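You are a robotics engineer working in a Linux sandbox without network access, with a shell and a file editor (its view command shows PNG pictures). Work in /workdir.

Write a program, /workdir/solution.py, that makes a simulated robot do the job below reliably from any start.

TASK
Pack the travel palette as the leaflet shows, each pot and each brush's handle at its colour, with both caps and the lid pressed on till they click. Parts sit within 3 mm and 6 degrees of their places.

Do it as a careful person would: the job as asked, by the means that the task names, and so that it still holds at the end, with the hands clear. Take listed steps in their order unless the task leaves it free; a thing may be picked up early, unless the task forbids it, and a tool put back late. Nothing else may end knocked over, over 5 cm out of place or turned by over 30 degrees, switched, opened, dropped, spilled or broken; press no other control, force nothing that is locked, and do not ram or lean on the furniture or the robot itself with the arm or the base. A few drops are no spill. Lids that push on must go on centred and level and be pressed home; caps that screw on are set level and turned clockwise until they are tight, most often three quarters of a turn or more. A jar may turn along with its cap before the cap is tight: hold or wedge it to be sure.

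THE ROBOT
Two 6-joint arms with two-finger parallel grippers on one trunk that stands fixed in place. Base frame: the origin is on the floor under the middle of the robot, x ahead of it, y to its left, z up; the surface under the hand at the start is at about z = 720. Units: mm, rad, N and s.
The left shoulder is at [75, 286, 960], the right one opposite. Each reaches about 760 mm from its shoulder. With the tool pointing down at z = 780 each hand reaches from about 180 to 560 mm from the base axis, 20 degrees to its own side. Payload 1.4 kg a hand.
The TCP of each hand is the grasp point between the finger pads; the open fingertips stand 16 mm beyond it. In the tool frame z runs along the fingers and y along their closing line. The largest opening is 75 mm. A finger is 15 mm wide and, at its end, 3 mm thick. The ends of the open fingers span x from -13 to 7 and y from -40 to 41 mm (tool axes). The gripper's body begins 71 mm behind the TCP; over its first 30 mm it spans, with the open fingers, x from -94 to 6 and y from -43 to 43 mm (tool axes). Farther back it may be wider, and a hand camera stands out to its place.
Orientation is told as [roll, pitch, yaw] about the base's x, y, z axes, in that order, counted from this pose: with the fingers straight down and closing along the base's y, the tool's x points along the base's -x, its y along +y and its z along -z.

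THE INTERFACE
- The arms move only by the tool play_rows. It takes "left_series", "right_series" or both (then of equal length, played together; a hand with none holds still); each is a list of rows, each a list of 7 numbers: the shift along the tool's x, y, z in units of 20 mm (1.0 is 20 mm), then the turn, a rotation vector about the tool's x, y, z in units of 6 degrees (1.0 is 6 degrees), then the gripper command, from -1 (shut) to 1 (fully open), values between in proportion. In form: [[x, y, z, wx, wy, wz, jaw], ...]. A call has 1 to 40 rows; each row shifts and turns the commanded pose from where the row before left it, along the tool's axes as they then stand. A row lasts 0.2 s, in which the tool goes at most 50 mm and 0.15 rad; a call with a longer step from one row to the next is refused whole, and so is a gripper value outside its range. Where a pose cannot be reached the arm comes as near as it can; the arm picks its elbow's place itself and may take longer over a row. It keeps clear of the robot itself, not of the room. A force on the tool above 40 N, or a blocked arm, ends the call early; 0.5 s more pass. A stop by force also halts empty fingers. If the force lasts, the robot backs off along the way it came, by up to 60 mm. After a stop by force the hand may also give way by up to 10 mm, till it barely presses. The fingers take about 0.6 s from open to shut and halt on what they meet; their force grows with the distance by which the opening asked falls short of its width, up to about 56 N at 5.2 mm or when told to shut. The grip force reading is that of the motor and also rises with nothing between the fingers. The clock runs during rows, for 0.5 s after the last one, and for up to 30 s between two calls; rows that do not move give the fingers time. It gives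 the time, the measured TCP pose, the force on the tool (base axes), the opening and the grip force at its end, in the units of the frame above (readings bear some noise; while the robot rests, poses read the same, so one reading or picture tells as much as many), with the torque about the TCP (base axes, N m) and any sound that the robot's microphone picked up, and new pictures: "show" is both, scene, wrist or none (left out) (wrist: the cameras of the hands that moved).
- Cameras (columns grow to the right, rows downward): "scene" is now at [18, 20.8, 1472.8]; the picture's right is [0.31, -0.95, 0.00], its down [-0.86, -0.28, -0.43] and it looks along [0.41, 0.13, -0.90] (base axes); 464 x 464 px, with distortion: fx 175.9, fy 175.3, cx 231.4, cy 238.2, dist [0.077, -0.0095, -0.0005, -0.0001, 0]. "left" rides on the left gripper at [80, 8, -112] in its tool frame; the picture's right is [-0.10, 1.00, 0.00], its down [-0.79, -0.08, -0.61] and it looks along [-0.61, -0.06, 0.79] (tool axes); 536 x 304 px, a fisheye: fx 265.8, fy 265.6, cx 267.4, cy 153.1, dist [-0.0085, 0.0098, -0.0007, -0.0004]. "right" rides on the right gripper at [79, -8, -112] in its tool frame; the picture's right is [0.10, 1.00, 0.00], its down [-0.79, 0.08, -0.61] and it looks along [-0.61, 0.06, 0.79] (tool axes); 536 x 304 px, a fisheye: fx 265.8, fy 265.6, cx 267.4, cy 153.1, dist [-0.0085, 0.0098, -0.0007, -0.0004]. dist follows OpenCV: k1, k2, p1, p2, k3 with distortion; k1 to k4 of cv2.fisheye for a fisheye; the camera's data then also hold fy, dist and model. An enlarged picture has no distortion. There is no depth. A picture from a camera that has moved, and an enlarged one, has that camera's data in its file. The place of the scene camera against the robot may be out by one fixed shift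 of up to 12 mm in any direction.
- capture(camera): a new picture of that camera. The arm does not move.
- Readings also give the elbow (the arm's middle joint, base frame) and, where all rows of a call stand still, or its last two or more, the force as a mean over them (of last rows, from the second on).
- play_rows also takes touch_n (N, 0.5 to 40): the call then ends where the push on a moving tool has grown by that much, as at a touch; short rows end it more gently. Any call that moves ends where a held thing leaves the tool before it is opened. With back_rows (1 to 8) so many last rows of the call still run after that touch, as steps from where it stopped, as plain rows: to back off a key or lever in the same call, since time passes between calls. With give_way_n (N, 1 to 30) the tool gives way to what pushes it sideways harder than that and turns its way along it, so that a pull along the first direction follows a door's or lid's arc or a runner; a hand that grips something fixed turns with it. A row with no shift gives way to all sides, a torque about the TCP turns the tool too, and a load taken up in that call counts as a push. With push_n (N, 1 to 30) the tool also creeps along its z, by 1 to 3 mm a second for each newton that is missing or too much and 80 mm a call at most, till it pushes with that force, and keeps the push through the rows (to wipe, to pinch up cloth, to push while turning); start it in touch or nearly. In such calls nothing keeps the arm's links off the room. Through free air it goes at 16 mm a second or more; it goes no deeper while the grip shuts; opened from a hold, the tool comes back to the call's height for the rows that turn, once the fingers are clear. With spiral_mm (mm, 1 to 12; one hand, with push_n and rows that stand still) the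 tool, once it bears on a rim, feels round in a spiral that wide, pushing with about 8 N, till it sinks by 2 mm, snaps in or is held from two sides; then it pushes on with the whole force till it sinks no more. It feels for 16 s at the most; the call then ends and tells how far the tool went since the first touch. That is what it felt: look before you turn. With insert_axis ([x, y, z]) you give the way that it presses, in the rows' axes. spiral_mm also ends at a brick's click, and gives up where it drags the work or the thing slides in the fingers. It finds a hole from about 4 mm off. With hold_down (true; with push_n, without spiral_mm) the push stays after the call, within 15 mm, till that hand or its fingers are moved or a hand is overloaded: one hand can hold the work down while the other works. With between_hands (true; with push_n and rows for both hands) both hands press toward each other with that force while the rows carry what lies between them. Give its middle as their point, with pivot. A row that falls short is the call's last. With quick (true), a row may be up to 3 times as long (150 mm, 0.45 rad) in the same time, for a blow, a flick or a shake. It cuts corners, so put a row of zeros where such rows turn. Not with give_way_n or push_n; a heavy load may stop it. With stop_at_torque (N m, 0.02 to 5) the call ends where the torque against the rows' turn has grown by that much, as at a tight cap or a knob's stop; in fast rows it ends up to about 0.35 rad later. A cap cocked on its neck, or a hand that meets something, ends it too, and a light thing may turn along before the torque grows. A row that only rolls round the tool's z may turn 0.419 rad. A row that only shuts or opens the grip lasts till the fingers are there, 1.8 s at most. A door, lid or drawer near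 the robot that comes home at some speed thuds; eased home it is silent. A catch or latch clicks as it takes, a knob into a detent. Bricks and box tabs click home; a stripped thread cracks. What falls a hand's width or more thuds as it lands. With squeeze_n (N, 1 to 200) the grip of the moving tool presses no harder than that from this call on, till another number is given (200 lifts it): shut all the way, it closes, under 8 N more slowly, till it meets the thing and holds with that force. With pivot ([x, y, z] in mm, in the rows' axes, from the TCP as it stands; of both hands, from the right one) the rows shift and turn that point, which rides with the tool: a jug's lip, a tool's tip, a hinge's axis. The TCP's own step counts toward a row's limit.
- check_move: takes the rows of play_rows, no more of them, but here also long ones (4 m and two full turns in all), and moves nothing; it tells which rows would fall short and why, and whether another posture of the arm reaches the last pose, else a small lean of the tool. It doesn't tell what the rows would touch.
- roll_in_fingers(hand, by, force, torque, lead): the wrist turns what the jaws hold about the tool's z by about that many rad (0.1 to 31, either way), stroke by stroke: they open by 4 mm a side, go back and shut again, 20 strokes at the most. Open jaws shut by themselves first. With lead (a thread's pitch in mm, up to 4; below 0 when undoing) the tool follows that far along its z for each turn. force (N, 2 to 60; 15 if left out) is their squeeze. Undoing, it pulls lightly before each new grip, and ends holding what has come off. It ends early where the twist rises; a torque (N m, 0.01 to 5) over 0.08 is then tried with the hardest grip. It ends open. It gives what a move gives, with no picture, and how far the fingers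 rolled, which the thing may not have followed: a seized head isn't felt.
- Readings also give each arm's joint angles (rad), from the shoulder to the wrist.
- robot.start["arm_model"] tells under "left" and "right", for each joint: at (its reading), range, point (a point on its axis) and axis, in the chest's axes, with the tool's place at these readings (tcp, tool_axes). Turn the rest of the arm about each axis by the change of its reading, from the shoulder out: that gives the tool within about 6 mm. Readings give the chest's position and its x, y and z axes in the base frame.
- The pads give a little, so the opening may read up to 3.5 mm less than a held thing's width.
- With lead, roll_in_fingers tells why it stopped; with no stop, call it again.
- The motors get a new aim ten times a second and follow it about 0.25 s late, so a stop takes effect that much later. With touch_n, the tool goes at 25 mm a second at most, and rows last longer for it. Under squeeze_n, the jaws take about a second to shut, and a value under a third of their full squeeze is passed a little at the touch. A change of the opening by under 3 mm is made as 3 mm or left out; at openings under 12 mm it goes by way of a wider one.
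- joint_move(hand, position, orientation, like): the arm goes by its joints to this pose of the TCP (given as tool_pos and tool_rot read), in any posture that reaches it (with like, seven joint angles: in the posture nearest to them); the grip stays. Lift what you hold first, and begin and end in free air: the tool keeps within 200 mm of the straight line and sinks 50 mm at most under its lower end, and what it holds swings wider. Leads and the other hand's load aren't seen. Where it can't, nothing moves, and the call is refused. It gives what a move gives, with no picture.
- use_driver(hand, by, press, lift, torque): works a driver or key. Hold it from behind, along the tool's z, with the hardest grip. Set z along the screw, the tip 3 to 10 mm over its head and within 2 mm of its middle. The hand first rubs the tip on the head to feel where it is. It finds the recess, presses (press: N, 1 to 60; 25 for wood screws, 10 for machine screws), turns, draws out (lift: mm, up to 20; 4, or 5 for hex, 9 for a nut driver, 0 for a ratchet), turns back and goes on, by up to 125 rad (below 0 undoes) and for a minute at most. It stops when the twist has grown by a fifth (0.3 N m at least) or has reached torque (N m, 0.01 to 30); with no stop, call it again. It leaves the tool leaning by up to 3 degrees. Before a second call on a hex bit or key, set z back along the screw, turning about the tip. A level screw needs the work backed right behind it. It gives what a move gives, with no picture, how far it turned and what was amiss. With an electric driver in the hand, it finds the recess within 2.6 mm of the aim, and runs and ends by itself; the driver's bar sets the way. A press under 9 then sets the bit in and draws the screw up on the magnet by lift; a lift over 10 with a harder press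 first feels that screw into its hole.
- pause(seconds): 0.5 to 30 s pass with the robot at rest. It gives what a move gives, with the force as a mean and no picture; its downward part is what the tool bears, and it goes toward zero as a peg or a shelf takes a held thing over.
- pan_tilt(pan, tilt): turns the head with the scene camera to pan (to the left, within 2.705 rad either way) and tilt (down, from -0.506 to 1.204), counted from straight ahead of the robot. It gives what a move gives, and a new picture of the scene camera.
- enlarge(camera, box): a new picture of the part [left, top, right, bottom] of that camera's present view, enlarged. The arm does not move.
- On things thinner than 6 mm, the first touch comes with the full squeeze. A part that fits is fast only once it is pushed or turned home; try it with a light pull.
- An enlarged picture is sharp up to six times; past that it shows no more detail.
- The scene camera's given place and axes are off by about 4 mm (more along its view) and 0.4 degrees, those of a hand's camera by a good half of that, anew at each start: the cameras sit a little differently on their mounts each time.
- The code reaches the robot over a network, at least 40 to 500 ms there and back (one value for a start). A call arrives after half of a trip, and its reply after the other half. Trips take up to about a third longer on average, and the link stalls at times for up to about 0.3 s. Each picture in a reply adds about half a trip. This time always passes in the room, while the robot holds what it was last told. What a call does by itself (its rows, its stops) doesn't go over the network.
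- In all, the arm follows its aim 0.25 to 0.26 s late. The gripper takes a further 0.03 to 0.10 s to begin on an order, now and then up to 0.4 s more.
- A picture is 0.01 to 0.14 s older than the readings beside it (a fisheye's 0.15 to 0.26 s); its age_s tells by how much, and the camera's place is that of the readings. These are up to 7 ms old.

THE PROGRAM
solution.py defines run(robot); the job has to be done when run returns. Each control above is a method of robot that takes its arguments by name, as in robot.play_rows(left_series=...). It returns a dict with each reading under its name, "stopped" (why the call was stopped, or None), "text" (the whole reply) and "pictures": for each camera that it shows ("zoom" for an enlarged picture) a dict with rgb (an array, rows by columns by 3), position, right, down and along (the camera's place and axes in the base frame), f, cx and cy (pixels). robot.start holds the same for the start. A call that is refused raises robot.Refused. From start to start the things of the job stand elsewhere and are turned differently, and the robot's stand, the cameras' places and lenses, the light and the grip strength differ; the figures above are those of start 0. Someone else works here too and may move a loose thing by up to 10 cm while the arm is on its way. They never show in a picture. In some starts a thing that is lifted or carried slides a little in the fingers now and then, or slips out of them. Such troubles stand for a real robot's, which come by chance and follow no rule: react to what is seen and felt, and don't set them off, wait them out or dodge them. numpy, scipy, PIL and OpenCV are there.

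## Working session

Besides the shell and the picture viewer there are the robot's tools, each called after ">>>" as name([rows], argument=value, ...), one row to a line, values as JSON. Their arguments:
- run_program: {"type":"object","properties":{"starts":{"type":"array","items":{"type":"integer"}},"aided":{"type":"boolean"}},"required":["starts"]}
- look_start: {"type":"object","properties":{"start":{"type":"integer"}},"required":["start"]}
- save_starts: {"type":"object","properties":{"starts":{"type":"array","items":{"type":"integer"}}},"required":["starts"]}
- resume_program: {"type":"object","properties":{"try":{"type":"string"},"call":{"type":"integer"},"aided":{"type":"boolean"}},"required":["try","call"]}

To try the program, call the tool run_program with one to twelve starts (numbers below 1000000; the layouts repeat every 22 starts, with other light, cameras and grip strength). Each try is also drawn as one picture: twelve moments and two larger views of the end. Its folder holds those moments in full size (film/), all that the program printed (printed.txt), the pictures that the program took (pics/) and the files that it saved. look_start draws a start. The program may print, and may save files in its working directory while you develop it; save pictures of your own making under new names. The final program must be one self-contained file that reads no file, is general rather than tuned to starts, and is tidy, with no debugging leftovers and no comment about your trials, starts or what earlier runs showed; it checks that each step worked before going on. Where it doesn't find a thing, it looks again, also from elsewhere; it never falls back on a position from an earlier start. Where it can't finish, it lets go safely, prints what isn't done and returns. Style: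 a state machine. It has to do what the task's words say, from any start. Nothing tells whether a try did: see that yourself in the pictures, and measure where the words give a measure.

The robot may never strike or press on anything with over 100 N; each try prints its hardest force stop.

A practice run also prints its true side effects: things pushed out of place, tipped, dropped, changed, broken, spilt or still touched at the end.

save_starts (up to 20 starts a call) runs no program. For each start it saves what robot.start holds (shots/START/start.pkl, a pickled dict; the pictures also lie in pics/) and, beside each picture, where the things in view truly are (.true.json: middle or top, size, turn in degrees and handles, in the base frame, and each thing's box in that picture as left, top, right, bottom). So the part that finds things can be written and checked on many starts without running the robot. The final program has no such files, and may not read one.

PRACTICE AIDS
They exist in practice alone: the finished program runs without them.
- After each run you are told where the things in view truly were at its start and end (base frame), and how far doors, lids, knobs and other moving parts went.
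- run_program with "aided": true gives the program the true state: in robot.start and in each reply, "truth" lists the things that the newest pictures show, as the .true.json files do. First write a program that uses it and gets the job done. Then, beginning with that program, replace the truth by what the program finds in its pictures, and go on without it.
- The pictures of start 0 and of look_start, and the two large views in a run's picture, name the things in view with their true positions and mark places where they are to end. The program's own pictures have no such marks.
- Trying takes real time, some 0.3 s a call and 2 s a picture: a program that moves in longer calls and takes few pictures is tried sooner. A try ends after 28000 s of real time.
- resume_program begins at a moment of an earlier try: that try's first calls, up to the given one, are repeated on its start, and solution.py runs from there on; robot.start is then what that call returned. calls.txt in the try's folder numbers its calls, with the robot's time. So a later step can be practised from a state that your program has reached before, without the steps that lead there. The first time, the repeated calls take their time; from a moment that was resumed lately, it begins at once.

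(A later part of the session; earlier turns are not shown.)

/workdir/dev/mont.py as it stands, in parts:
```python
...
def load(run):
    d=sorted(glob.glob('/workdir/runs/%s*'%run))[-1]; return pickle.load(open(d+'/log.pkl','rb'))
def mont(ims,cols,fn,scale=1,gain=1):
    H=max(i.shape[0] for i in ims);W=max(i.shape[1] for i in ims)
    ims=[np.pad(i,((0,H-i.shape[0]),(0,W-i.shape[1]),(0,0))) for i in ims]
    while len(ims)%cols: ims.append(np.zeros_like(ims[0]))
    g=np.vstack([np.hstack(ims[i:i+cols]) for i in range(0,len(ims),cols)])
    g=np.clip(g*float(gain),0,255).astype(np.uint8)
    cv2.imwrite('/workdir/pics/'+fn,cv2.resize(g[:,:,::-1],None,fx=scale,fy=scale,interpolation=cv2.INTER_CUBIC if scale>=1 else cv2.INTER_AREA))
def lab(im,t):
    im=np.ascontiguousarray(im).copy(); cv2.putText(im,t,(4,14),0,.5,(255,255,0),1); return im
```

```bash
cd /workdir/dev; cat cam.py mont.py bundle.py; nproc; free -g
```

```text
import numpy as np, cv2
from scipy.spatial.transform import Rotation as Rot
np.set_printoptions(precision=2,suppress=True,linewidth=200)
def ex(w): return Rot.from_rotvec(w).as_matrix()
def rv(R): return Rot.from_matrix(R).as_rotvec()
class Cam:
    def __init__(s,p,off=(0,0,0)):
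        s.rgb=p['rgb']; s.p=np.array(p['position'],float)-off
        U,_,V=np.linalg.svd(np.array([p['right'],p['down'],p['along']]).T); s.R=U@V
        s.f=np.array([p['f'],p.get('fy',p['f'])]); s.c=np.array([p['cx'],p['cy']]); s.model=p.get('model'); s.dist=p.get('dist')
    def img(s,v):
        z=np.maximum(v[...,2:],1e-3); a=v[...,:2]/z; r=np.linalg.norm(a,axis=-1,keepdims=True)+1e-12
        if s.model=='fisheye':
            t=np.arctan(r); k=s.dist; a=a/r*t*(1+k[0]*t**2+k[1]*t**4+k[2]*t**6+k[3]*t**8)
        elif s.model=='radial':
            k=s.dist; x,y=a[...,:1],a[...,1:]; r2=r*r
            a=a*(1+k[0]*r2+k[1]*r2**2+k[4]*r2**3)+np.concatenate([2*k[2]*x*y+k[3]*(r2+2*x*x),k[2]*(r2+2*y*y)+2*k[3]*x*y],-1)
        return a*s.f+s.c
    def proj(s,X): return s.img((np.asarray(X,float)-s.p)@s.R)
    def ray(s,uv):
        a=(np.asarray(uv,float)-s.c)/s.f
        if s.model=='fisheye':
            r=np.linalg.norm(a,axis=-1,keepdims=True)+1e-12; t=r.copy(); k=s.dist
            for i in range(6): t=r/(1+k[0]*t**2+k[1]*t**4+k[2]*t**6+k[3]*t**8)
            a=a/r*np.tan(t)
        return np.concatenate([a,np.ones_like(a[...,:1])],-1)@s.R.T
    def hit(s,uv,z):
        d=s.ray(uv); return s.p+d*((z-s.p[2])/d[...,2:])
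def rectify(c,x0,x1,y0,y1,z,k):
    X,Y=np.meshgrid(np.arange(x1,x0,-1/k),np.arange(y1,y0,-1/k),indexing='ij')
    uv=c.proj(np.stack([X,Y,0*X+z],-1)).astype(np.float32)
    return cv2.remap(c.rgb,uv[...,0],uv[...,1],cv2.INTER_CUBIC)
import pickle,sys,cv2,numpy as np,glob
def load(run):
    d=sorted(glob.glob('/workdir/runs/%s*'%run))[-1]; return pickle.load(open(d+'/log.pkl','rb'))
def mont(ims,cols,fn,scale=1,gain=1):
    H=max(i.shape[0] for i in ims);W=max(i.shape[1] for i in ims)
    ims=[np.pad(i,((0,H-i.shape[0]),(0,W-i.shape[1]),(0,0))) for i in ims]
    while len(ims)%cols: ims.append(np.zeros_like(ims[0]))
    g=np.vstack([np.hstack(ims[i:i+cols]) for i in range(0,len(ims),cols)])
    g=np.clip(g*float(gain),0,255).astype(np.uint8)
    cv2.imwrite('/workdir/pics/'+fn,cv2.resize(g[:,:,::-1],None,fx=scale,fy=scale,interpolation=cv2.INTER_CUBIC if scale>=1 else cv2.INTER_AREA))
def lab(im,t):
    im=np.ascontiguousarray(im).copy(); cv2.putText(im,t,(4,14),0,.5,(255,255,0),1); return im
from cam import *
from mont import *
from scipy.ndimage import map_coordinates
from scipy.optimize import least_squares
import pickle,copy
P0=dict(zd=745,wx=75,wy0=122,wdy=54,wr=18.5,wxo=0,dx=46,dyo=0,dr=6.5,ex=-.5,ey=1.3,er=6,mx=35,my0=-59,my1=141,zt=755,lx=108,ly=155.5,ix=104.5,iy=152,dv0=-72,dv1=-68,zl=749,ox=111.5,oy=159,
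  zf=733,bx=-72,by0=-86,bdy=26,br=8,bex=-.5,bey=1.5,ber=7.5,r0=33,r1=-50,rt=3,zr=750,zn=745,nw0=6,nw1=5.5,zw=733,zm=738,ex2=.5,ey2=-1.3,bex2=.5,bey2=-1.5)
def circ(cx,cy,z,r,n):
    a=(np.arange(n)+.5)*2*np.pi/n; return np.c_[cx+r*np.cos(a),cy+r*np.sin(a),z+0*a],np.c_[-np.sin(a),np.cos(a),0*a]
def line(a,b,n):
    a=np.array(a,float);b=np.array(b,float);t=((np.arange(n)+1)/(n+1))[:,None]; return a+(b-a)*t,np.tile((b-a)/np.linalg.norm(b-a),(n,1))
def rect(x0,x1,y0,y1,z,n):
    C=[(x0,y0,z),(x1,y0,z),(x1,y1,z),(x0,y1,z)]; return [line(C[i],C[(i+1)%4],n) for i in range(4)]
def two(cx,cy,z,r1,e1,r2,e2):
    a,ta=circ(cx+e1[0],cy+e1[1],z,r1,16); b,tb=circ(cx+e2[0],cy+e2[1],z,r2,16)
    m=(np.arange(16)+.5)*22.5; k=(m>30)&(m<200); k2=(m>225)|(m<5)
    return np.vstack([a[k],b[k2]]),np.vstack([ta[k],tb[k2]])
def model(P):
    g=type('o',(),P); E=[]
    def add(n,l):
        for e in (l if isinstance(l,list) else [l]): E.append((n,*e))
    for s in(1,-1):
        for i in range(4):
            y=g.wy0-i*g.wdy
            add('well',circ(s*g.wx+g.wxo,y,g.zd,g.wr,24)); add('wellb',circ(s*g.wx+g.wxo,y,g.zw,g.wr,16))
            add('dot',two(s*g.dx+g.wxo,y+g.dyo,g.zd,g.dr,(g.ex,g.ey),g.er,(g.ex2,g.ey2)))
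    for i in range(3):
        y=g.by0-i*g.bdy; add('bdot',two(g.bx,y,g.zf,g.br,(g.bex,g.bey),g.ber,(g.bex2,g.bey2)))
    add('mix',rect(-g.mx,g.mx,g.my0,g.my1,g.zd,16)); add('mixb',rect(-g.mx,g.mx,g.my0,g.my1,g.zm,10))
    add('lip',rect(-g.lx,g.lx,-g.ly,g.ly,g.zt,24)); add('lipi',rect(-g.ix,g.ix,-g.iy,g.iy,g.zt,24))
    add('ledge',rect(-g.ox,g.ox,-g.oy,g.oy,g.zl,24)); add('foot',rect(-g.ox,g.ox,-g.oy,g.oy,g.zb,24))
    for y in(g.dv0,g.dv1): add('div',line((-g.ix,y,g.zt),(g.ix,y,g.zt),16))
    for x,nw in((g.r0,g.nw0),(g.r1,g.nw1)):
        for i in range(3):
            y=g.by0-i*g.bdy
            for sx in(-1,1):
                add('notch',line((x+sx*g.rt,y-nw,g.zn),(x+sx*g.rt,y+nw,g.zn),3))
                add('notchs',line((x-g.rt,y+sx*nw,g.zr),(x+g.rt,y+sx*nw,g.zr),2))
                if i<2: add('tooth',line((x+sx*g.rt,y-nw,g.zr),(x+sx*g.rt,y-g.bdy+nw,g.zr),3))
    return np.concatenate([[n]*len(x) for n,x,t in E]),np.vstack([x for n,x,t in E]),np.vstack([t for n,x,t in E])
def visible(P,names,X,cp):
    g=type('o',(),P); B=[(-g.ox,g.ox,-g.oy,-g.iy,729,g.zl),(-g.ox,g.ox,g.iy,g.oy,729,g.zl),(-g.ox,-g.ix,-g.oy,g.oy,729,g.zl),(g.ix,g.ox,-g.oy,g.oy,729,g.zl),
      (-g.lx,g.lx,-g.ly,-g.iy,729,g.zt),(-g.lx,g.lx,g.iy,g.ly,729,g.zt),(-g.lx,-g.ix,-g.ly,g.ly,729,g.zt),(g.ix,g.lx,-g.ly,g.ly,729,g.zt),(-g.ix,g.ix,g.dv0,g.dv1,729,g.zt)]
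    for x,nw in((g.r0,g.nw0),(g.r1,g.nw1)):
        B.append((x-g.rt,x+g.rt,-g.iy,g.dv0,729,g.zn))
        for i in range(-1,3): y=g.by0-i*g.bdy; B.append((x-g.rt,x+g.rt,y-g.bdy+nw,min(y-nw,g.dv0),729,g.zr))
    B=np.array(B); lo=B[:,0::2]+.05; hi=B[:,1::2]-.05; d=cp-X; d/=np.linalg.norm(d,axis=1)[:,None]
    t0=(lo[None]-X[:,None])/d[:,None]; t1=(hi[None]-X[:,None])/d[:,None]
    tn=np.minimum(t0,t1).max(2); tf=np.maximum(t0,t1).min(2); ok=~((tf>tn)&(tf>0)).any(1)
    Q=X+d*((g.zd-X[:,2])/d[:,2])[:,None]
    wy=g.wy0-np.round((g.wy0-X[:,1])/g.wdy)*g.wdy
    ok&=~((names=='wellb')&(np.hypot(np.abs(Q[:,0])-g.wx,Q[:,1]-wy)>g.wr-2))
    ok&=~((names=='mixb')&((np.abs(Q[:,0])>g.mx-1.5)&(np.abs(X[:,0])>g.mx-.1)|((Q[:,1]<g.my0+1.5)|(Q[:,1]>g.my1-1.5))))
    return ok
def search(c,X,T,R):
    uv=c.proj(X); t=c.proj(X+.1*T)-uv; t/=np.linalg.norm(t,axis=1)[:,None]; n=np.c_[-t[:,1],t[:,0]]
    s=np.arange(-R-1,R+1.1,.5); S=uv[:,None,None]+n[:,None,None]*s[None,:,None,None]+t[:,None,None]*np.array([-1.5,0,1.5])[None,None,:,None]
    S=S.reshape(len(X),-1,2).astype(np.float32); v=cv2.remap(c.sm,S[...,0],S[...,1],cv2.INTER_LINEAR).reshape(len(X),len(s),3,3).mean(2)
    G=np.linalg.norm(v[:,2:]-v[:,:-2],axis=2); k=np.argmax(G[:,1:-1],1)+1; i=np.arange(len(X)); a,b,d=G[i,k-1],G[i,k],G[i,k+1]
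    off=s[k+1]+.5*np.clip(.5*(a-d)/np.minimum(a-2*b+d,-1e-6),-1,1); h,w=c.sm.shape[:2]
    ok=(b>=a)&(b>=d)&(b>4)&(uv>R+2).all(1)&(uv<[w-R-3,h-R-3]).all(1)&(((X-c.p)@c.R)[:,2]>20)
    ok&=c.free[np.clip(uv[:,1],0,h-1).astype(int),np.clip(uv[:,0],0,w-1).astype(int)]
    return uv+n*off[:,None],n,ok
def moved(c,x):
    d=copy.copy(c); d.p=c.p+x[:3]; d.R=ex(x[3:]/200)@c.R; return d
def fit(c,P,Rs,use=None):
    names,X,T=model(P)
    for R in Rs:
        m,n,ok=search(c,X,T,R); ok&=visible(P,names,X,c.p)
        if use: ok&=np.isin(names,use)
        if ok.sum()<20: return c,ok,np.ones(1)*9
        f=lambda x:((moved(c,x).proj(X[ok])-m[ok])*n[ok]).sum(1)
        o=least_squares(f,np.zeros(6),loss='cauchy',f_scale=max(.5,R/6)); c=moved(c,o.x)
    return c,ok,o.fun
def prep(c,wrist=True):
    c.sm=cv2.GaussianBlur(c.rgb.astype(np.float32),(0,0),.8); c.free=np.ones(c.rgb.shape[:2],bool)
    if wrist:
        dark=(c.sm.max(2)<.42*np.percentile(c.sm.max(2),80)).astype(np.uint8); dark=cv2.morphologyEx(dark,cv2.MORPH_OPEN,np.ones((5,5)))
        n,l=cv2.connectedComponents(dark); m=np.isin(l,[i for i in np.unique(l[-1]) if i]); c.free=cv2.dilate(m.astype(np.uint8),np.ones((13,13)))==0
    return c
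COL={(1,0):(35,60,205),(1,2):(60,125,40),(1,3):(210,25,30),(-1,1):(105,45,35),(-1,2):(225,125,35),(-1,3):(250,215,25),('b',1):(105,30,90),('b',2):(240,105,30)}
def coarse(c,P):
    g=type('o',(),P); im=c.sm+8; ch=im/im.sum(2,keepdims=True); pts=[]
    for k,col in COL.items():
        X=np.array([k[0]*g.dx,g.wy0-k[1]*g.wdy,g.zd] if k[0]!='b' else [g.bx,g.by0-k[1]*g.bdy,g.zf]); col=np.array(col)+10.; col/=col.sum()
        d=np.linalg.norm(ch-col,axis=2); m=(d<.42*np.linalg.norm(col-1/3)).astype(np.uint8); n,l,st,ce=cv2.connectedComponentsWithStats(m); best=None
        for i in range(1,n):
            if st[i,4]<30: continue
            ys,xs=np.nonzero(l==i); Q=c.hit(np.c_[xs,ys],X[2])[:,:2]; sd=np.sqrt(np.linalg.eigvalsh(np.cov(Q.T)))*2; e=np.linalg.norm(Q.mean(0)-X[:2])
            r0=7 if k[0]!='b' else 8.5
            if .65*r0<sd[0] and sd[1]<1.35*r0 and e<35 and (best is None or e<best[0]): best=(e,ce[i])
        if best: pts.append((X,best[1]))
    if len(pts)<2: return None
    X=np.array([p[0] for p in pts]);U=np.array([p[1] for p in pts])
    o=least_squares(lambda x:np.r_[(moved(c,x).proj(X)-U).ravel(),x/8],np.zeros(6),loss='soft_l1')
    return moved(c,o.x)
def draw(c,P):
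    names,X,T=model(P); ok=visible(P,names,X,c.p); im=cv2.resize(c.rgb,None,fx=2,fy=2,interpolation=cv2.INTER_CUBIC)
    for u in c.proj(X[ok]):
        if np.abs(u).max()<1e4: cv2.circle(im,tuple(((u*2+.5)*8).astype(int)),10,(255,0,0),-1,cv2.LINE_AA,3)
    return im
if __name__=='__main__':
    P=pickle.load(open('P.pkl','rb')); cams=[]
    for k in P: P[k]=P[k]*.991 if k[0]!='z' else 755+(P[k]-757)*.991
    for k in('wy0','my0','my1','dv0','dv1','by0'): P[k]-=2
    P.update(wx=75,wdy=54,ly=155.0,iy=151.5,ox=111.5,oy=159,zl=747,zb=729,zm=735,wxo=0)
    for run in['007_start2','007_start5']:
        st,L=load(run)
        for t,r,e in L:
            if t not in('left','right'): continue
            c=prep(Cam(r['pictures']['zoom'],e[1])); c=coarse(c,P)
            if c is None: continue
            c,ok,res=fit(c,P,[6,5,4,3],['well','dot','mix','bdot'])
            if ok.sum()>130 and np.median(np.abs(res))<.8: cams.append(c)
    print(len(cams)); 
    keys=[k for k in P if k not in('wx','zt','wxo')]
    for R in[4.5,4.5,4.5,4.1,3,3,2.5,2,2,2]:
        names,X,T=model(P); H=np.eye(len(keys))*.02; b=np.zeros(len(keys)); dX=[(model({**P,k:P[k]+.01})[1]-X)/.01 for k in keys]; allr=[];alln=[]
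        for j,c in enumerate(cams):
            c,ok,res=fit(c,P,[3],['well','dot','mix','bdot'] if R>4 else None); cams[j]=c
            m,n,ok=search(c,X,T,R); ok&=visible(P,names,X,c.p); f=lambda c,X:((c.proj(X[ok])-m[ok])*n[ok]).sum(1); r=f(c,X); w=1/(1+(r/max(.5,R/4))**2)
            A=np.array([(f(moved(c,np.eye(6)[i]*.01),X)-r)/.01 for i in range(6)]).T; B=np.array([(f(c,X+.01*d)-r)/.01 for d in dX]).T
            AW=A.T*w; S=np.linalg.solve(AW@A,AW@np.c_[B,r]); Bp=np.c_[B,r]-A@S; H+=(Bp[:,:-1].T*w)@Bp[:,:-1]; b+=(Bp[:,:-1].T*w)@Bp[:,-1]; allr.append(r);alln.append(names[ok])
        d=-np.linalg.solve(H,b)
        for k,v in zip(keys,d): P[k]=float(P[k]+v)
        r=np.concatenate(allr);n=np.concatenate(alln); print(R,{str(k):round(float(np.median(np.abs(r[n==k]))),2) for k in np.unique(n)})
    print({k:round(v,2) for k,v in P.items()}); pickle.dump(P,open('P2.pkl','wb'))
    mont([draw(c,P) for c in (cams[0],cams[-1])],2,'r.png',scale=.75)
2
               total        used        free      shared  buff/cache   available
Mem:               3           0           3           0           0           3
Swap:              0           0           0
```

```bash
cd /workdir/dev; cat e5.py; cat kfit2.py; python3 -c "
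from mont import *
st,L=load('010_start116')
print([ (t,list(r['pictures'].keys()) if isinstance(r,dict) and 'pictures' in r else None) for t,r,e in L])
ims=[lab(r['pictures']['zoom']['rgb'],t) for t,r,e in L if isinstance(r,dict) and 'pictures' in r and 'zoom' in r['pictures']]
print(len(ims))
mont(ims,4,'m.png',scale=.7)
for x in L[-1][1]: print(x if not isinstance(L[-1][1],dict) else (x,L[-1][1][x]))
"
```

```text
def run(robot):
    s=robot.start; T={t['name']:t for t in s['truth']}
    c=np.array(T['sable brush']['centre'])+[7,291,0]; c[2]=0
    c[:2]=np.round((c[:2]-[15,30])/50)*50+[15,30]
    L=Arm(robot,'left'); Rr=Arm(robot,'right'); rng=np.random.default_rng(int(c[0]+c[1]))
    def park(a):
        g=1 if a is L else -1
        a.go([a.p[0],a.p[1],max(a.p[2],900)] if abs(a.R[2,2])>.95 else a.p+[-60,0,100]); a.go([330,g*400,950],orient(g*20,0)); a.go([30,g*590,950],orient(g*90,0))
    def unpark(a):
        g=1 if a is L else -1; a.go([330,g*400,950],orient(g*20,0))
    park(L);park(Rr)
    r=robot.pan_tilt(pan=float(np.arctan2(c[1]-60,c[0])),tilt=1.0); keep('scene',r,(None,c)); sc=r['pictures']['scene']; T.update({t['name']:t for t in r['truth']})
    for tag,x0,x1,y0,y1 in(('tray',-170,170,-190,190),('pots',-200,240,-470,-170),('lid',-170,170,170,480)):
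        X=np.array([[x,y,735] for x in(x0,x1) for y in(y0,y1)])+c; d=X-sc['position']; v=d@np.array([sc['right'],sc['down'],sc['along']]).T
        u=cv2.projectPoints(v,np.zeros(3),np.zeros(3),np.array([[sc['f'],0,sc['cx']],[0,sc['fy'],sc['cy']],[0,0,1]]),sc['dist'])[0][:,0]
        z=robot.enlarge(camera='scene',box=[int(v) for v in np.clip(np.r_[u.min(0),u.max(0)],0,463)]); keep('s_'+tag,z,(None,c)); T.update({t['name']:t for t in z['truth']})
    def shot(a,tag,box=[134,30,402,190]):
        z=robot.enlarge(camera=a.h,box=box); keep(tag,z,(slim(a.r),c,a.h))
    def over(a,X,back,pmin=0,yaw=None):
        b=np.array([60,300 if a is L else -300]); y=np.degrees(np.arctan2(X[1]-b[1],X[0]-b[0])) if yaw is None else yaw
        for pitch in range(pmin,46,5):
            R=orient(y,pitch); p=np.array(X)+[0,0,back]-R[:,2]*16; q,e=a.K.ik(p,R)
            if e<.3 and q[2]>.5: a.go([a.p[0],a.p[1],max(a.p[2],830)]); a.go([p[0],p[1],max(p[2],830)],R); a.go(p); return True
    unpark(Rr)
    for d in([-40,-130,860],[-80,-100,820]):
        if over(Rr,c+d,0,10): shot(Rr,'tray',[100,20,436,200])
    names=[n for n in T if 'pot' in n]; pick=[n for n in names if 'cap' in n or 'white' in n or 'cobalt' in n or 'black' in n or 'raw' in n]+list(rng.choice([n for n in names if n.split()[0] in('sap','cadmium','burnt','lemon')],2,replace=False))
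    for n in pick:
        t=T[n]
        if over(Rr,[*t['centre'][:2],max(t['foot_top_z'][1],750)],25,int(rng.choice([0,10,20]))): shot(Rr,n)
    for n in('sable brush','short flat brush','fan blender brush')[int(rng.integers(3)):][:2]:
        if over(Rr,np.array(T[n]['centre'])+[-30,0,0],30,0,0): shot(Rr,n)
    park(Rr); unpark(L)
    for d in([0,20,870],[-40,100,820]):
        if over(L,c+d,0,5): shot(L,'tray',[100,20,436,200])
    if over(L,[*T['travel palette lid']['centre'][:2],777],25,0,0): shot(L,'lid')
    LOG.append(('truth',T,None)); dump(robot)
from base import *
from scipy.optimize import least_squares
out=pickle.load(open('poses.pkl','rb'))
def grav(K,q):
    p,R,P,A=K.fk(q,True); com=[(1,(P[1]+P[2])/2,1.4),(2,(P[2]+P[3])/2,1.0),(3,P[4],.45),(4,P[5],.4),(5,p-R@[40,0,90],.7)]
    return np.array([sum(m*np.cross(c-P[j],[0,0,-9.81])@A[j] for i,c,m in com if i>=j) for j in range(6)])/1000
for run,(st,D) in out.items():
  for h in('left','right'):
    K=Kin(st,h); d=[x for x in D if x['h']==h]
    for x in d:
        tp,tR=pose(x['r'],h); x['q'],_=K.ik(tp,tR,qof(x['r'],h)); x['cp']=tR.T@(x['p0']-tp); x['cR']=tR.T@x['R0']; x['g']=grav(K,x['q'])
    cp=np.mean([x['cp'] for x in d],0); cR=Rot.from_matrix([x['cR'] for x in d]).mean().as_matrix()
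    Js=[];Es=[]
    for x in d:
        p,R,P,A=K.fk(x['q'],True); pc=p+R@cp; Rc=R@cR; tip=x['p']-x['R']@cR.T@cp
        J=np.vstack([np.cross(A,p-P).T,100*A.T]); e=np.r_[tip-p,100*rv(x['R']@Rc.T)]
        M=np.zeros((6,6)); M[:3,:3]=R; M[3:,3:]=100*R; M[:3,3:]=np.cross(R.T,p-pc).T
        B=np.zeros((6,6)); B[:3,:3]=np.eye(3); B[3:,3:]=100*np.eye(3); B[:3,3:]=np.cross(np.eye(3),p-P[0]).T
        L=np.zeros((6,2)); L[:3,0]=(P[2]-P[1])/264; L[:3,1]=(P[3]-P[2])/252
        x['J']=J;Js.append(np.hstack([J,J*x['g'],M,B,L,J*np.tanh(x['g']/.05)]));Es.append(e)
    Js=np.array(Js);Es=np.array(Es)
    for name,sd in(('off',[.04]*6+[0]*6+[2]*3+[.004]*3+[0]*14),('off+g',[.04]*6+[.02]*6+[2]*3+[.004]*3+[0]*14),('+sign',[.04]*6+[.02]*6+[2]*3+[.004]*3+[0]*8+[0,0,0,.01,.01,.01]),('all',[.04]*6+[.02]*6+[2]*3+[.004]*3+[3]*3+[.01]*3+[3,3]+[0,0,0,.01,.01,.01])):
        sd=np.array(sd); A=Js*sd; H=np.eye(len(sd)); b=0
        for x,a,e in zip(d,A,Es):
            W=np.linalg.inv(x['J']@np.diag(np.array([5,2,2,3,3,5])**2*1e-6)@x['J'].T+np.diag([.4,.4,.4,.1,.1,.1])**2); H+=a.T@W@a; b=b+a.T@W@e
        s=np.linalg.solve(H,b); res=Es-A@s; rq=np.array([np.linalg.solve(x['J'].T@x['J']+np.eye(6)*300,x['J'].T@r) for x,r in zip(d,res)])
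        print(run[4:],h,name,'res',res.std(0)*[1,1,1,.57,.57,.57],'q',np.round(rq.std(0)*1e3,1))
        if name=='all': v=s*sd; print('     off',np.round(v[:6]*1e3),'g',np.round(v[6:12]*1e3,1),'mount',v[12:15],np.round(v[15:18]*1e3),'base',v[18:21],np.round(v[21:24]*1e3),v[24:26],np.round(v[26:]*1e3))
[('scene', ['scene']), ('s_tray', ['zoom']), ('s_pots', ['zoom']), ('s_lid', ['zoom']), ('tray', ['zoom']), ('tray', ['zoom']), ('cobalt blue pot', ['zoom']), ('lamp black pot', ['zoom']), ('titanium white pot', ['zoom']), ('raw sienna pot', ['zoom']), ('blue pot cap', ['zoom']), ('white pot cap', ['zoom']), (np.str_('lemon yellow pot'), ['zoom']), (np.str_('sap green pot'), ['zoom']), ('fan blender brush', ['zoom']), ('tray', ['zoom']), ('tray', ['zoom']), ('lid', ['zoom']), ('truth', None)]
17
('cobalt blue pot', {'name': 'cobalt blue pot', 'centre': [400.0, -115.0, 745.0], 'size': [34.0, 34.0, 33.0], 'yaw': -90.0, 'tilt': 0, 'foot_top_z': [729.0, 762.0]})
('lamp black pot', {'name': 'lamp black pot', 'centre': [619.0, -190.0, 747.0], 'size': [35.0, 35.0, 37.0], 'yaw': 147.0, 'tilt': 0, 'foot_top_z': [729.0, 766.0]})
('sap green pot', {'name': 'sap green pot', 'centre': [465.0, -182.0, 747.0], 'size': [35.0, 35.0, 37.0], 'yaw': -90.0, 'tilt': 0, 'foot_top_z': [729.0, 766.0]})
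('cadmium red pot', {'name': 'cadmium red pot', 'centre': [545.0, -128.0, 747.0], 'size': [35.0, 35.0, 37.0], 'yaw': 2.0, 'tilt': 0, 'foot_top_z': [729.0, 766.0]})
('titanium white pot', {'name': 'titanium white pot', 'centre': [400.0, -182.0, 745.0], 'size': [34.0, 34.0, 33.0], 'yaw': -90.0, 'tilt': 0, 'foot_top_z': [729.0, 762.0]})
('burnt sienna pot', {'name': 'burnt sienna pot', 'centre': [465.0, -115.0, 747.0], 'size': [35.0, 35.0, 37.0], 'yaw': -90.0, 'tilt': 0, 'foot_top_z': [729.0, 766.0]})
('raw sienna pot', {'name': 'raw sienna pot', 'centre': [671.0, -125.0, 737.0], 'size': [35.0, 35.0, 37.0], 'yaw': 80.0, 'tilt': 89, 'foot_top_z': [716.0, 758.0]})
('lemon yellow pot', {'name': 'lemon yellow pot', 'centre': [530.0, -182.0, 747.0], 'size': [35.0, 35.0, 37.0], 'yaw': -90.0, 'tilt': 0, 'foot_top_z': [729.0, 766.0]})
('short flat brush', {'name': 'short flat brush', 'centre': [458.0, -16.0, 749.0], 'size': [14.0, 11.0, 195.0], 'yaw': -90.0, 'tilt': 90, 'foot_top_z': [742.0, 756.0]})
('fan blender brush', {'name': 'fan blender brush', 'centre': [457.0, 31.0, 749.0], 'size': [31.0, 11.0, 195.0], 'yaw': -90.0, 'tilt': 90, 'foot_top_z': [740.0, 757.0]})
('sable brush', {'name': 'sable brush', 'centre': [458.0, -61.0, 749.0], 'size': [11.0, 11.0, 195.0], 'yaw': -90.0, 'tilt': 90, 'foot_top_z': [742.0, 755.0]})
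('blue pot cap', {'name': 'blue pot cap', 'centre': [335.0, -115.0, 735.0], 'size': [35.0, 35.0, 12.0], 'yaw': -90.0, 'tilt': 0, 'foot_top_z': [729.0, 741.0]})
('white pot cap', {'name': 'white pot cap', 'centre': [335.0, -182.0, 735.0], 'size': [35.0, 35.0, 12.0], 'yaw': -90.0, 'tilt': 0, 'foot_top_z': [729.0, 741.0]})
('travel palette lid', {'name': 'travel palette lid', 'centre': [465.0, 545.0, 753.0], 'size': [318.0, 223.0, 48.0], 'yaw': 0.0, 'tilt': 0, 'foot_top_z': [729.0, 777.0]})
('folded blue t-shirt', {'name': 'folded blue t-shirt', 'centre': [501.0, -409.0, 729.0], 'size': [286.0, 372.0, 20.0], 'yaw': -91.0, 'tilt': 0, 'foot_top_z': [716.0, 742.0]})
```

View /workdir/pics/m.png

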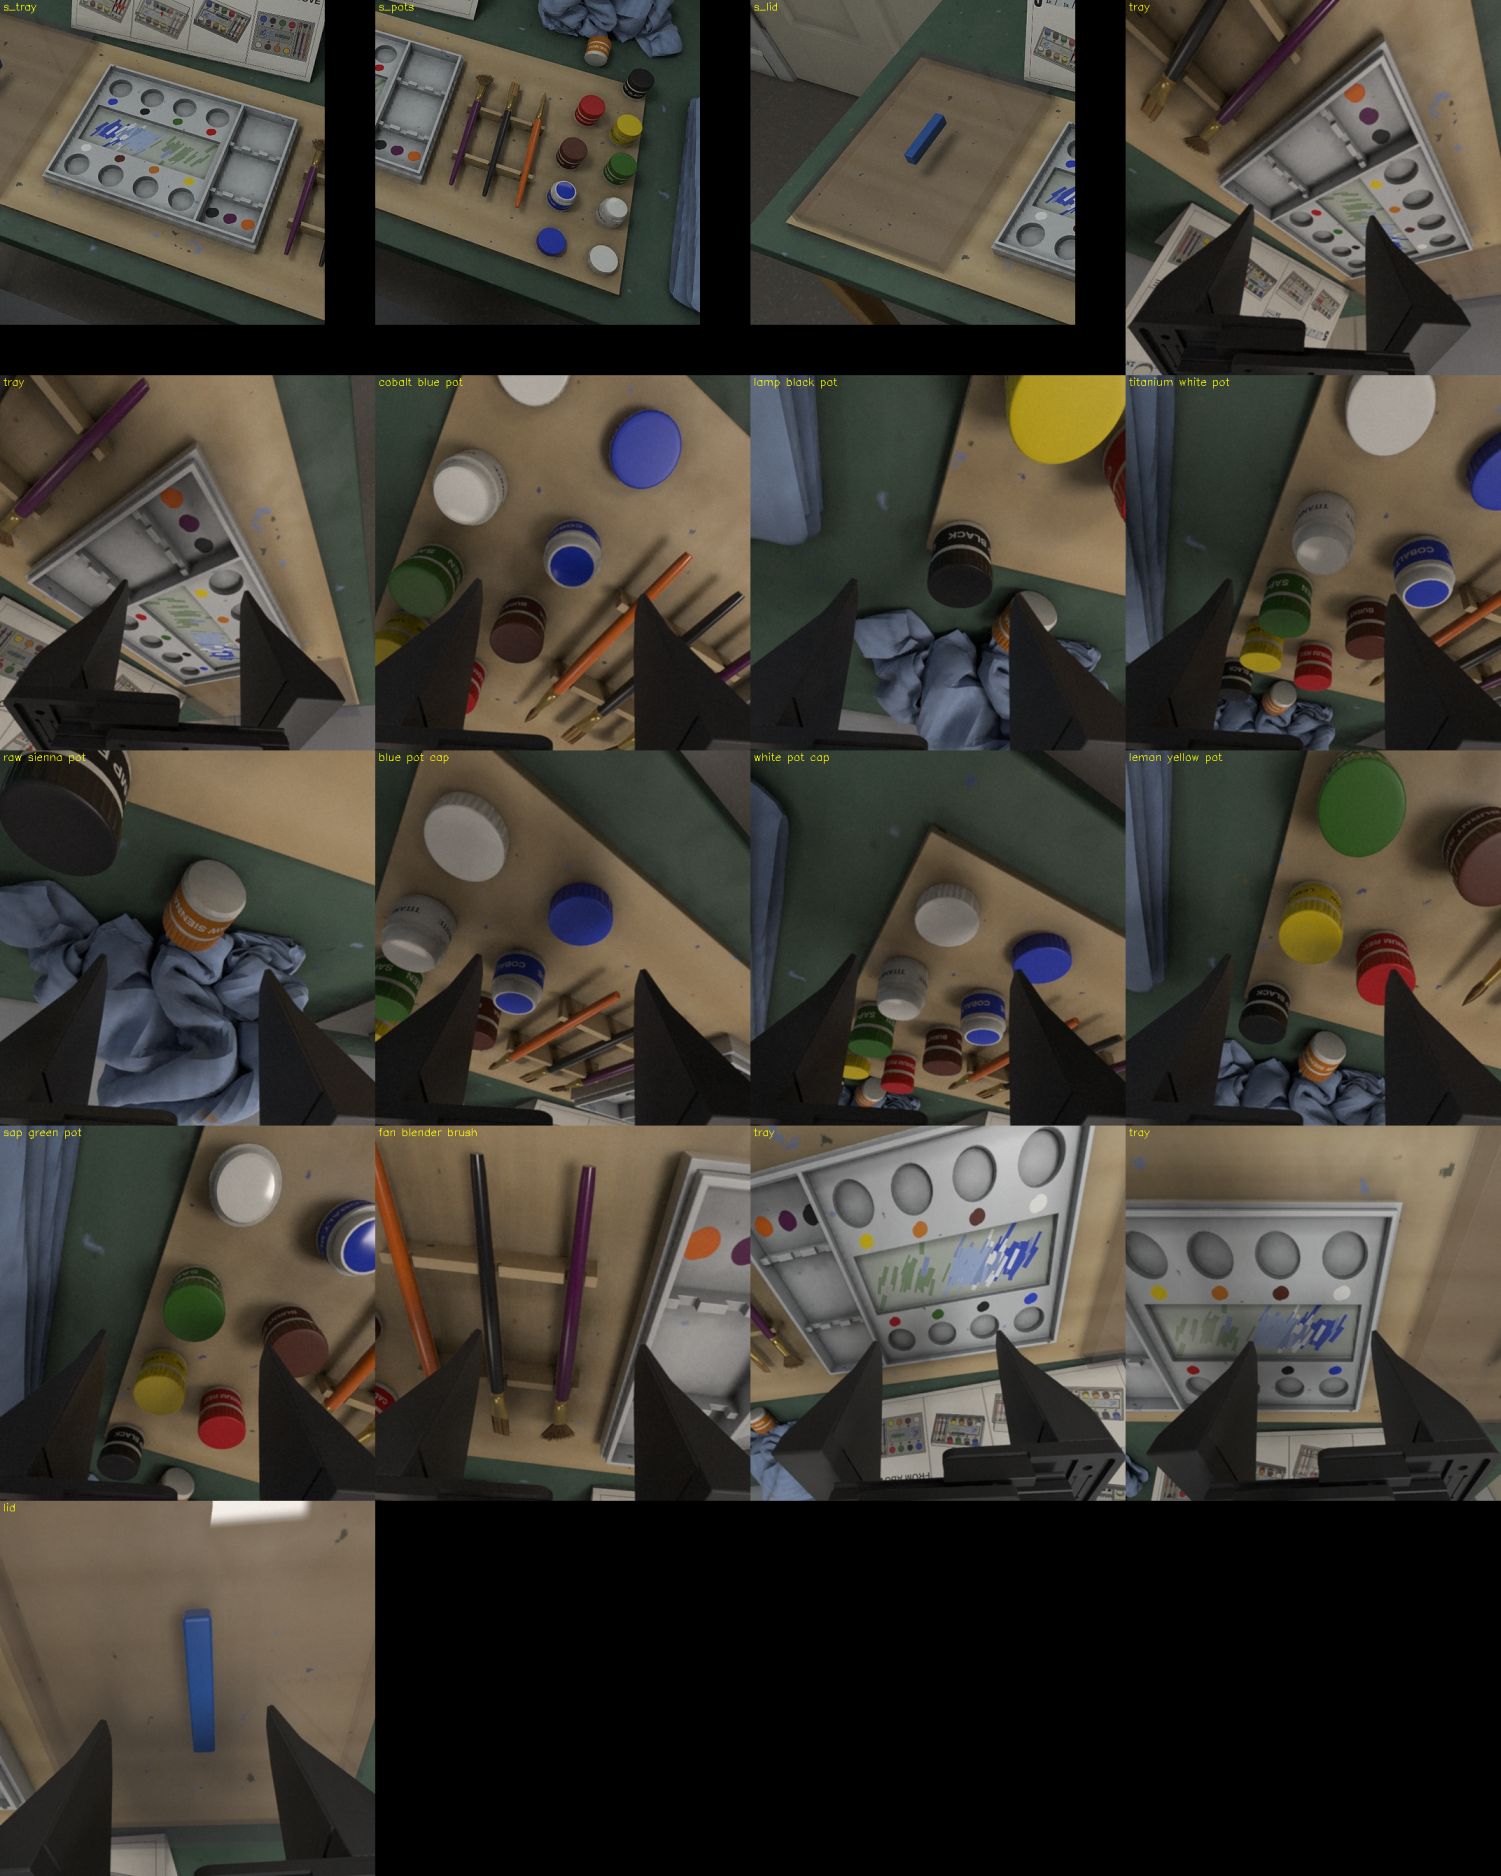

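```bash
cd /workdir/dev; cat ../tab.py | head -30; python3 - <<'E'
import json,glob,numpy as np
short={'cobalt blue pot':'B','lamp black pot':'K','sap green pot':'G','cadmium red pot':'R','titanium white pot':'W','burnt sienna pot':'bu','raw sienna pot':'ra','lemon yellow pot':'Y','blue pot cap':'cB','white pot cap':'cW'}
for s in range(22):
    T={}
    for f in glob.glob(f'/workdir/shots/{s}/pics/*.true.json'):
        j=json.load(open(f)); j=j['things'] if isinstance(j,dict) else j
        for t in j: T[t['name']]=t
    b=[T[n]['centre'] for n in ('sable brush',) if n in T]
    c=np.array(b[0])+[7,291,0] if b else None
    if c is not None: c=np.round((c[:2]-[15,30])/50)*50+[15,30]
    print(s,c,' '.join(f"{short[n]}({t['centre'][0]:.0f},{t['centre'][1]:.0f}{',z%d'%t['foot_top_z'][0] if t['foot_top_z'][0]!=729 else ''}{',T%d/%d'%(t['tilt'],t['yaw']) if t.get('tilt',0)>2 else ''})" for n,t in T.items() if n in short))
E
```

```text
import json,pickle,sys
for s in [int(a) for a in sys.argv[1:]]:
    th={}
    for c in ['scene','left','right']:
        d=json.load(open(f'shots/{s}/pics/000_{c}.true.json'))
        for t in d['things']: th[t['name']]=t
    st=pickle.load(open(f'shots/{s}/start.pkl','rb'))
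    b=th.get('palette tray') or th.get('palette board')
    if b is None:
        x=th['sable brush']['centre']; b={'centre':[x[0]+7,x[1]+291,0],'yaw':None}
    print('==',s,'tray',b['centre'],b['yaw'],'L',st['left_tool_pos'],'R',st['right_tool_pos'],st['head pan, tilt'],len(th),[round(st['pictures'][c]['f']) for c in ['scene','left','right']],st['pictures']['scene']['rgb'].shape)
    for n in sorted(th):
        t=th[n]; c=t['centre']
        if t['yaw']==-90 and (t['tilt']==0 or 'brush' in n): continue
        print('   %-20s'%n,[c[0]-b['centre'][0],c[1]-b['centre'][1],c[2]],t['yaw'],t['tilt'],t['size'])
0 [465. 180.] B(410,-177) K(595,-232) G(465,-232) R(530,-165) W(400,-232) bu(465,-165) ra(673,-202,z720) Y(540,-239) cB(292,-166,z720,T22/1) cW(307,-237)
1 [415.  80.] B(350,-265) K(545,-332) G(415,-332) R(480,-265) W(350,-332) bu(415,-265) ra(569,-278) Y(480,-332) cB(285,-265) cW(241,-346,z718,T22/-152)
2 [415. 130.] B(350,-215) K(566,-297) G(404,-294) R(480,-215) W(326,-294) bu(415,-215) ra(545,-215) Y(480,-282) cB(294,-222) cW(245,-293,z716,T27/123)
3 [465. 130.] B(400,-215) K(595,-282) G(465,-282) R(530,-215) W(388,-299) bu(465,-215) ra(596,-194) Y(530,-282) cB(293,-216,z718,T24/19) cW(335,-282)
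4 [515. 230.] B(450,-115) K(645,-182) G(515,-182) R(580,-115) W(467,-196) bu(515,-115) ra(714,-85,z720) Y(580,-182) cB(366,-99) cW(355,-205,z717,T24/-13)
5 [415.  80.] B(347,-278) K(626,-354,z712,T89/84) G(415,-332) R(480,-265) W(350,-332) bu(415,-265) ra(617,-264,z720) Y(480,-332) cB(266,-242) cW(285,-332)
6 [465. 230.] B(400,-115) K(619,-190) G(465,-182) R(545,-128) W(400,-182) bu(465,-115) ra(671,-125,z716,T89/80) Y(530,-182) cB(335,-115) cW(335,-182)
7 [415. 280.] B(350,-65) K(545,-132) G(415,-132) R(480,-65) W(350,-132) bu(415,-65) ra(560,-46) Y(480,-132) cB(267,-30) cW(263,-159,z717,T29/-88)
8 [465. 280.] B(400,-65) K(595,-132) G(465,-132) R(530,-65) W(400,-132) bu(465,-65) ra(622,-40) Y(530,-132) cB(315,-67) cW(349,-143)
9 [415. 130.] B(350,-215) K(565,-285) G(414,-295) R(540,-205) W(350,-282) bu(464,-214) ra(611,-214,z720) Y(505,-289) cB(285,-215) cW(285,-282)
10 [515.  80.] B(424,-259) K(645,-332) G(515,-332) R(579,-251) W(462,-342) bu(515,-265) ra(720,-243,z720) Y(580,-332) cB(358,-275) cW(385,-332)
11 [365. 230.] B(300,-115) K(495,-182) G(348,-207) R(430,-115) W(300,-182) bu(365,-115) ra(518,-85) Y(401,-182) cB(194,-121,z719,T26/-93) cW(235,-182)
12 [415. 280.] B(350,-65) K(557,-134) G(415,-132) R(521,-55) W(350,-132) bu(461,-74) ra(605,-53,z720) Y(497,-143) cB(268,-76) cW(285,-132)
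13 [415.  80.] B(350,-265) K(534,-335) G(415,-332) R(480,-265) W(350,-332) bu(415,-265) ra(543,-252) Y(480,-332) cB(285,-265) cW(285,-332)
14 [415. 230.] B(350,-115) K(545,-182) G(415,-182) R(480,-115) W(350,-182) bu(415,-115) ra(619,-126,z716,T89/-89) Y(480,-182) cB(246,-84,z719,T29/-173) cW(243,-193,z718,T25/19)
15 [415. 280.] B(350,-65) K(570,-144) G(415,-132) R(480,-65) W(350,-132) bu(415,-65) ra(566,-75) Y(480,-132) cB(261,-67) cW(285,-132)
16 [465. 130.] B(400,-215) K(595,-282) G(465,-282) R(557,-206) W(383,-308) bu(465,-215) ra(666,-192,z720) Y(530,-282) cB(339,-202) cW(303,-276)
17 [415. 230.] B(350,-115) K(545,-182) G(415,-182) R(480,-115) W(350,-182) bu(415,-115) ra(579,-124) Y(480,-182) cB(285,-115) cW(241,-168,z719,T21/102)
18 [415. 230.] B(350,-115) K(543,-200) G(415,-182) R(491,-100) W(350,-182) bu(415,-115) ra(617,-50,z720) Y(480,-182) cB(272,-76) cW(268,-198)
19 [465. 230.] B(400,-115) K(671,-191,z716,T89/-93) G(465,-182) R(536,-125) W(392,-183) bu(465,-115) ra(661,-116,z720) Y(530,-182) cB(294,-110,z720,T25/90) cW(335,-182)
20 [365. 280.] B(300,-65) K(507,-138) G(365,-132) R(430,-65) W(300,-132) bu(365,-65) ra(568,-63,z712,T89/84) Y(430,-132) cB(195,-60,z717,T27/-60) cW(235,-132)
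21 [465. 130.] B(400,-215) K(619,-287) G(465,-282) R(530,-215) W(400,-282) bu(465,-215) ra(669,-207,z720) Y(530,-282) cB(338,-181) cW(339,-271)
```

```bash
cd /workdir/dev
python3 -c "
from mont import *
st,L=load('006_start2')
print([(t,{k:(v['rgb'].shape,round(v['f'])) for k,v in r['pictures'].items()}) for t,r,e in L])
st,L=load('010_start116')
D={str(t):r['pictures']['zoom']['rgb'] for t,r,e in L[1:-1]}
ims=[D['cobalt blue pot'][190:340,205:355],D['sap green pot'][170:320,200:350],D['sap green pot'][0:170,270:440],D['raw sienna pot'][140:300,210:370],D['blue pot cap'][40:200,50:210],D['lamp black pot'][190:350,220:380]]
mont([cv2.resize(i,(480,480),interpolation=cv2.INTER_CUBIC) for i in ims],3,'m.png',gain=1.4)
"
```

```text
[('t0', {'left': ((304, 536, 3), 266)}), ('t0_z0', {'zoom': ((536, 536, 3), 444)}), ('t0_z1', {'zoom': ((536, 536, 3), 995)}), ('t0_z2', {'zoom': ((536, 536, 3), 1335)}), ('slots', {'left': ((304, 536, 3), 266)}), ('slots_z0', {'zoom': ((536, 536, 3), 444)}), ('slots2', {'left': ((304, 536, 3), 266)}), ('slots2_z0', {'zoom': ((536, 536, 3), 444)}), ('slots2_z1', {'zoom': ((536, 536, 3), 1012)}), ('slots3', {'left': ((304, 536, 3), 266)}), ('slots3_z0', {'zoom': ((536, 536, 3), 444)}), ('slots3_z1', {'zoom': ((536, 536, 3), 1012)}), ('well', {'left': ((304, 536, 3), 266)}), ('well_z0', {'zoom': ((536, 536, 3), 444)}), ('well_z1', {'zoom': ((536, 536, 3), 1012)}), ('corner', {'left': ((304, 536, 3), 266)}), ('corner_z0', {'zoom': ((536, 536, 3), 444)}), ('corner_z1', {'zoom': ((536, 536, 3), 1012)}), ('lid', {'left': ((304, 536, 3), 266)}), ('lid_z0', {'zoom': ((536, 536, 3), 444)}), ('lid_z1', {'zoom': ((536, 536, 3), 1012)}), ('lid2', {'left': ((304, 536, 3), 266)}), ('lid2_z0', {'zoom': ((536, 536, 3), 444)}), ('lid2_z1', {'zoom': ((536, 536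, 3), 1012)}), ('pots', {'right': ((304, 536, 3), 266)}), ('pots_z0', {'zoom': ((536, 536, 3), 444)}), ('pots2', {'right': ((304, 536, 3), 266)}), ('pots2_z0', {'zoom': ((536, 536, 3), 444)}), ('caps', {'right': ((304, 536, 3), 266)}), ('caps_z0', {'zoom': ((536, 536, 3), 444)}), ('brush', {'right': ((304, 536, 3), 266)}), ('brush_z0', {'zoom': ((536, 536, 3), 444)}), ('brush2', {'right': ((304, 536, 3), 266)}), ('brush2_z0', {'zoom': ((536, 536, 3), 444)}), ('shut', {'right': ((304, 536, 3), 266)}), ('shut_z0', {'zoom': ((536, 536, 3), 444)}), ('half', {'right': ((304, 536, 3), 266)}), ('half_z0', {'zoom': ((536, 536, 3), 444)}), ('other', {'left': ((304, 536, 3), 266)}), ('other_z0', {'zoom': ((536, 536, 3), 444)}), ('scene', {'scene': ((464, 464, 3), 176)}), ('scenez', {'zoom': ((464, 464, 3), 417)})]
```

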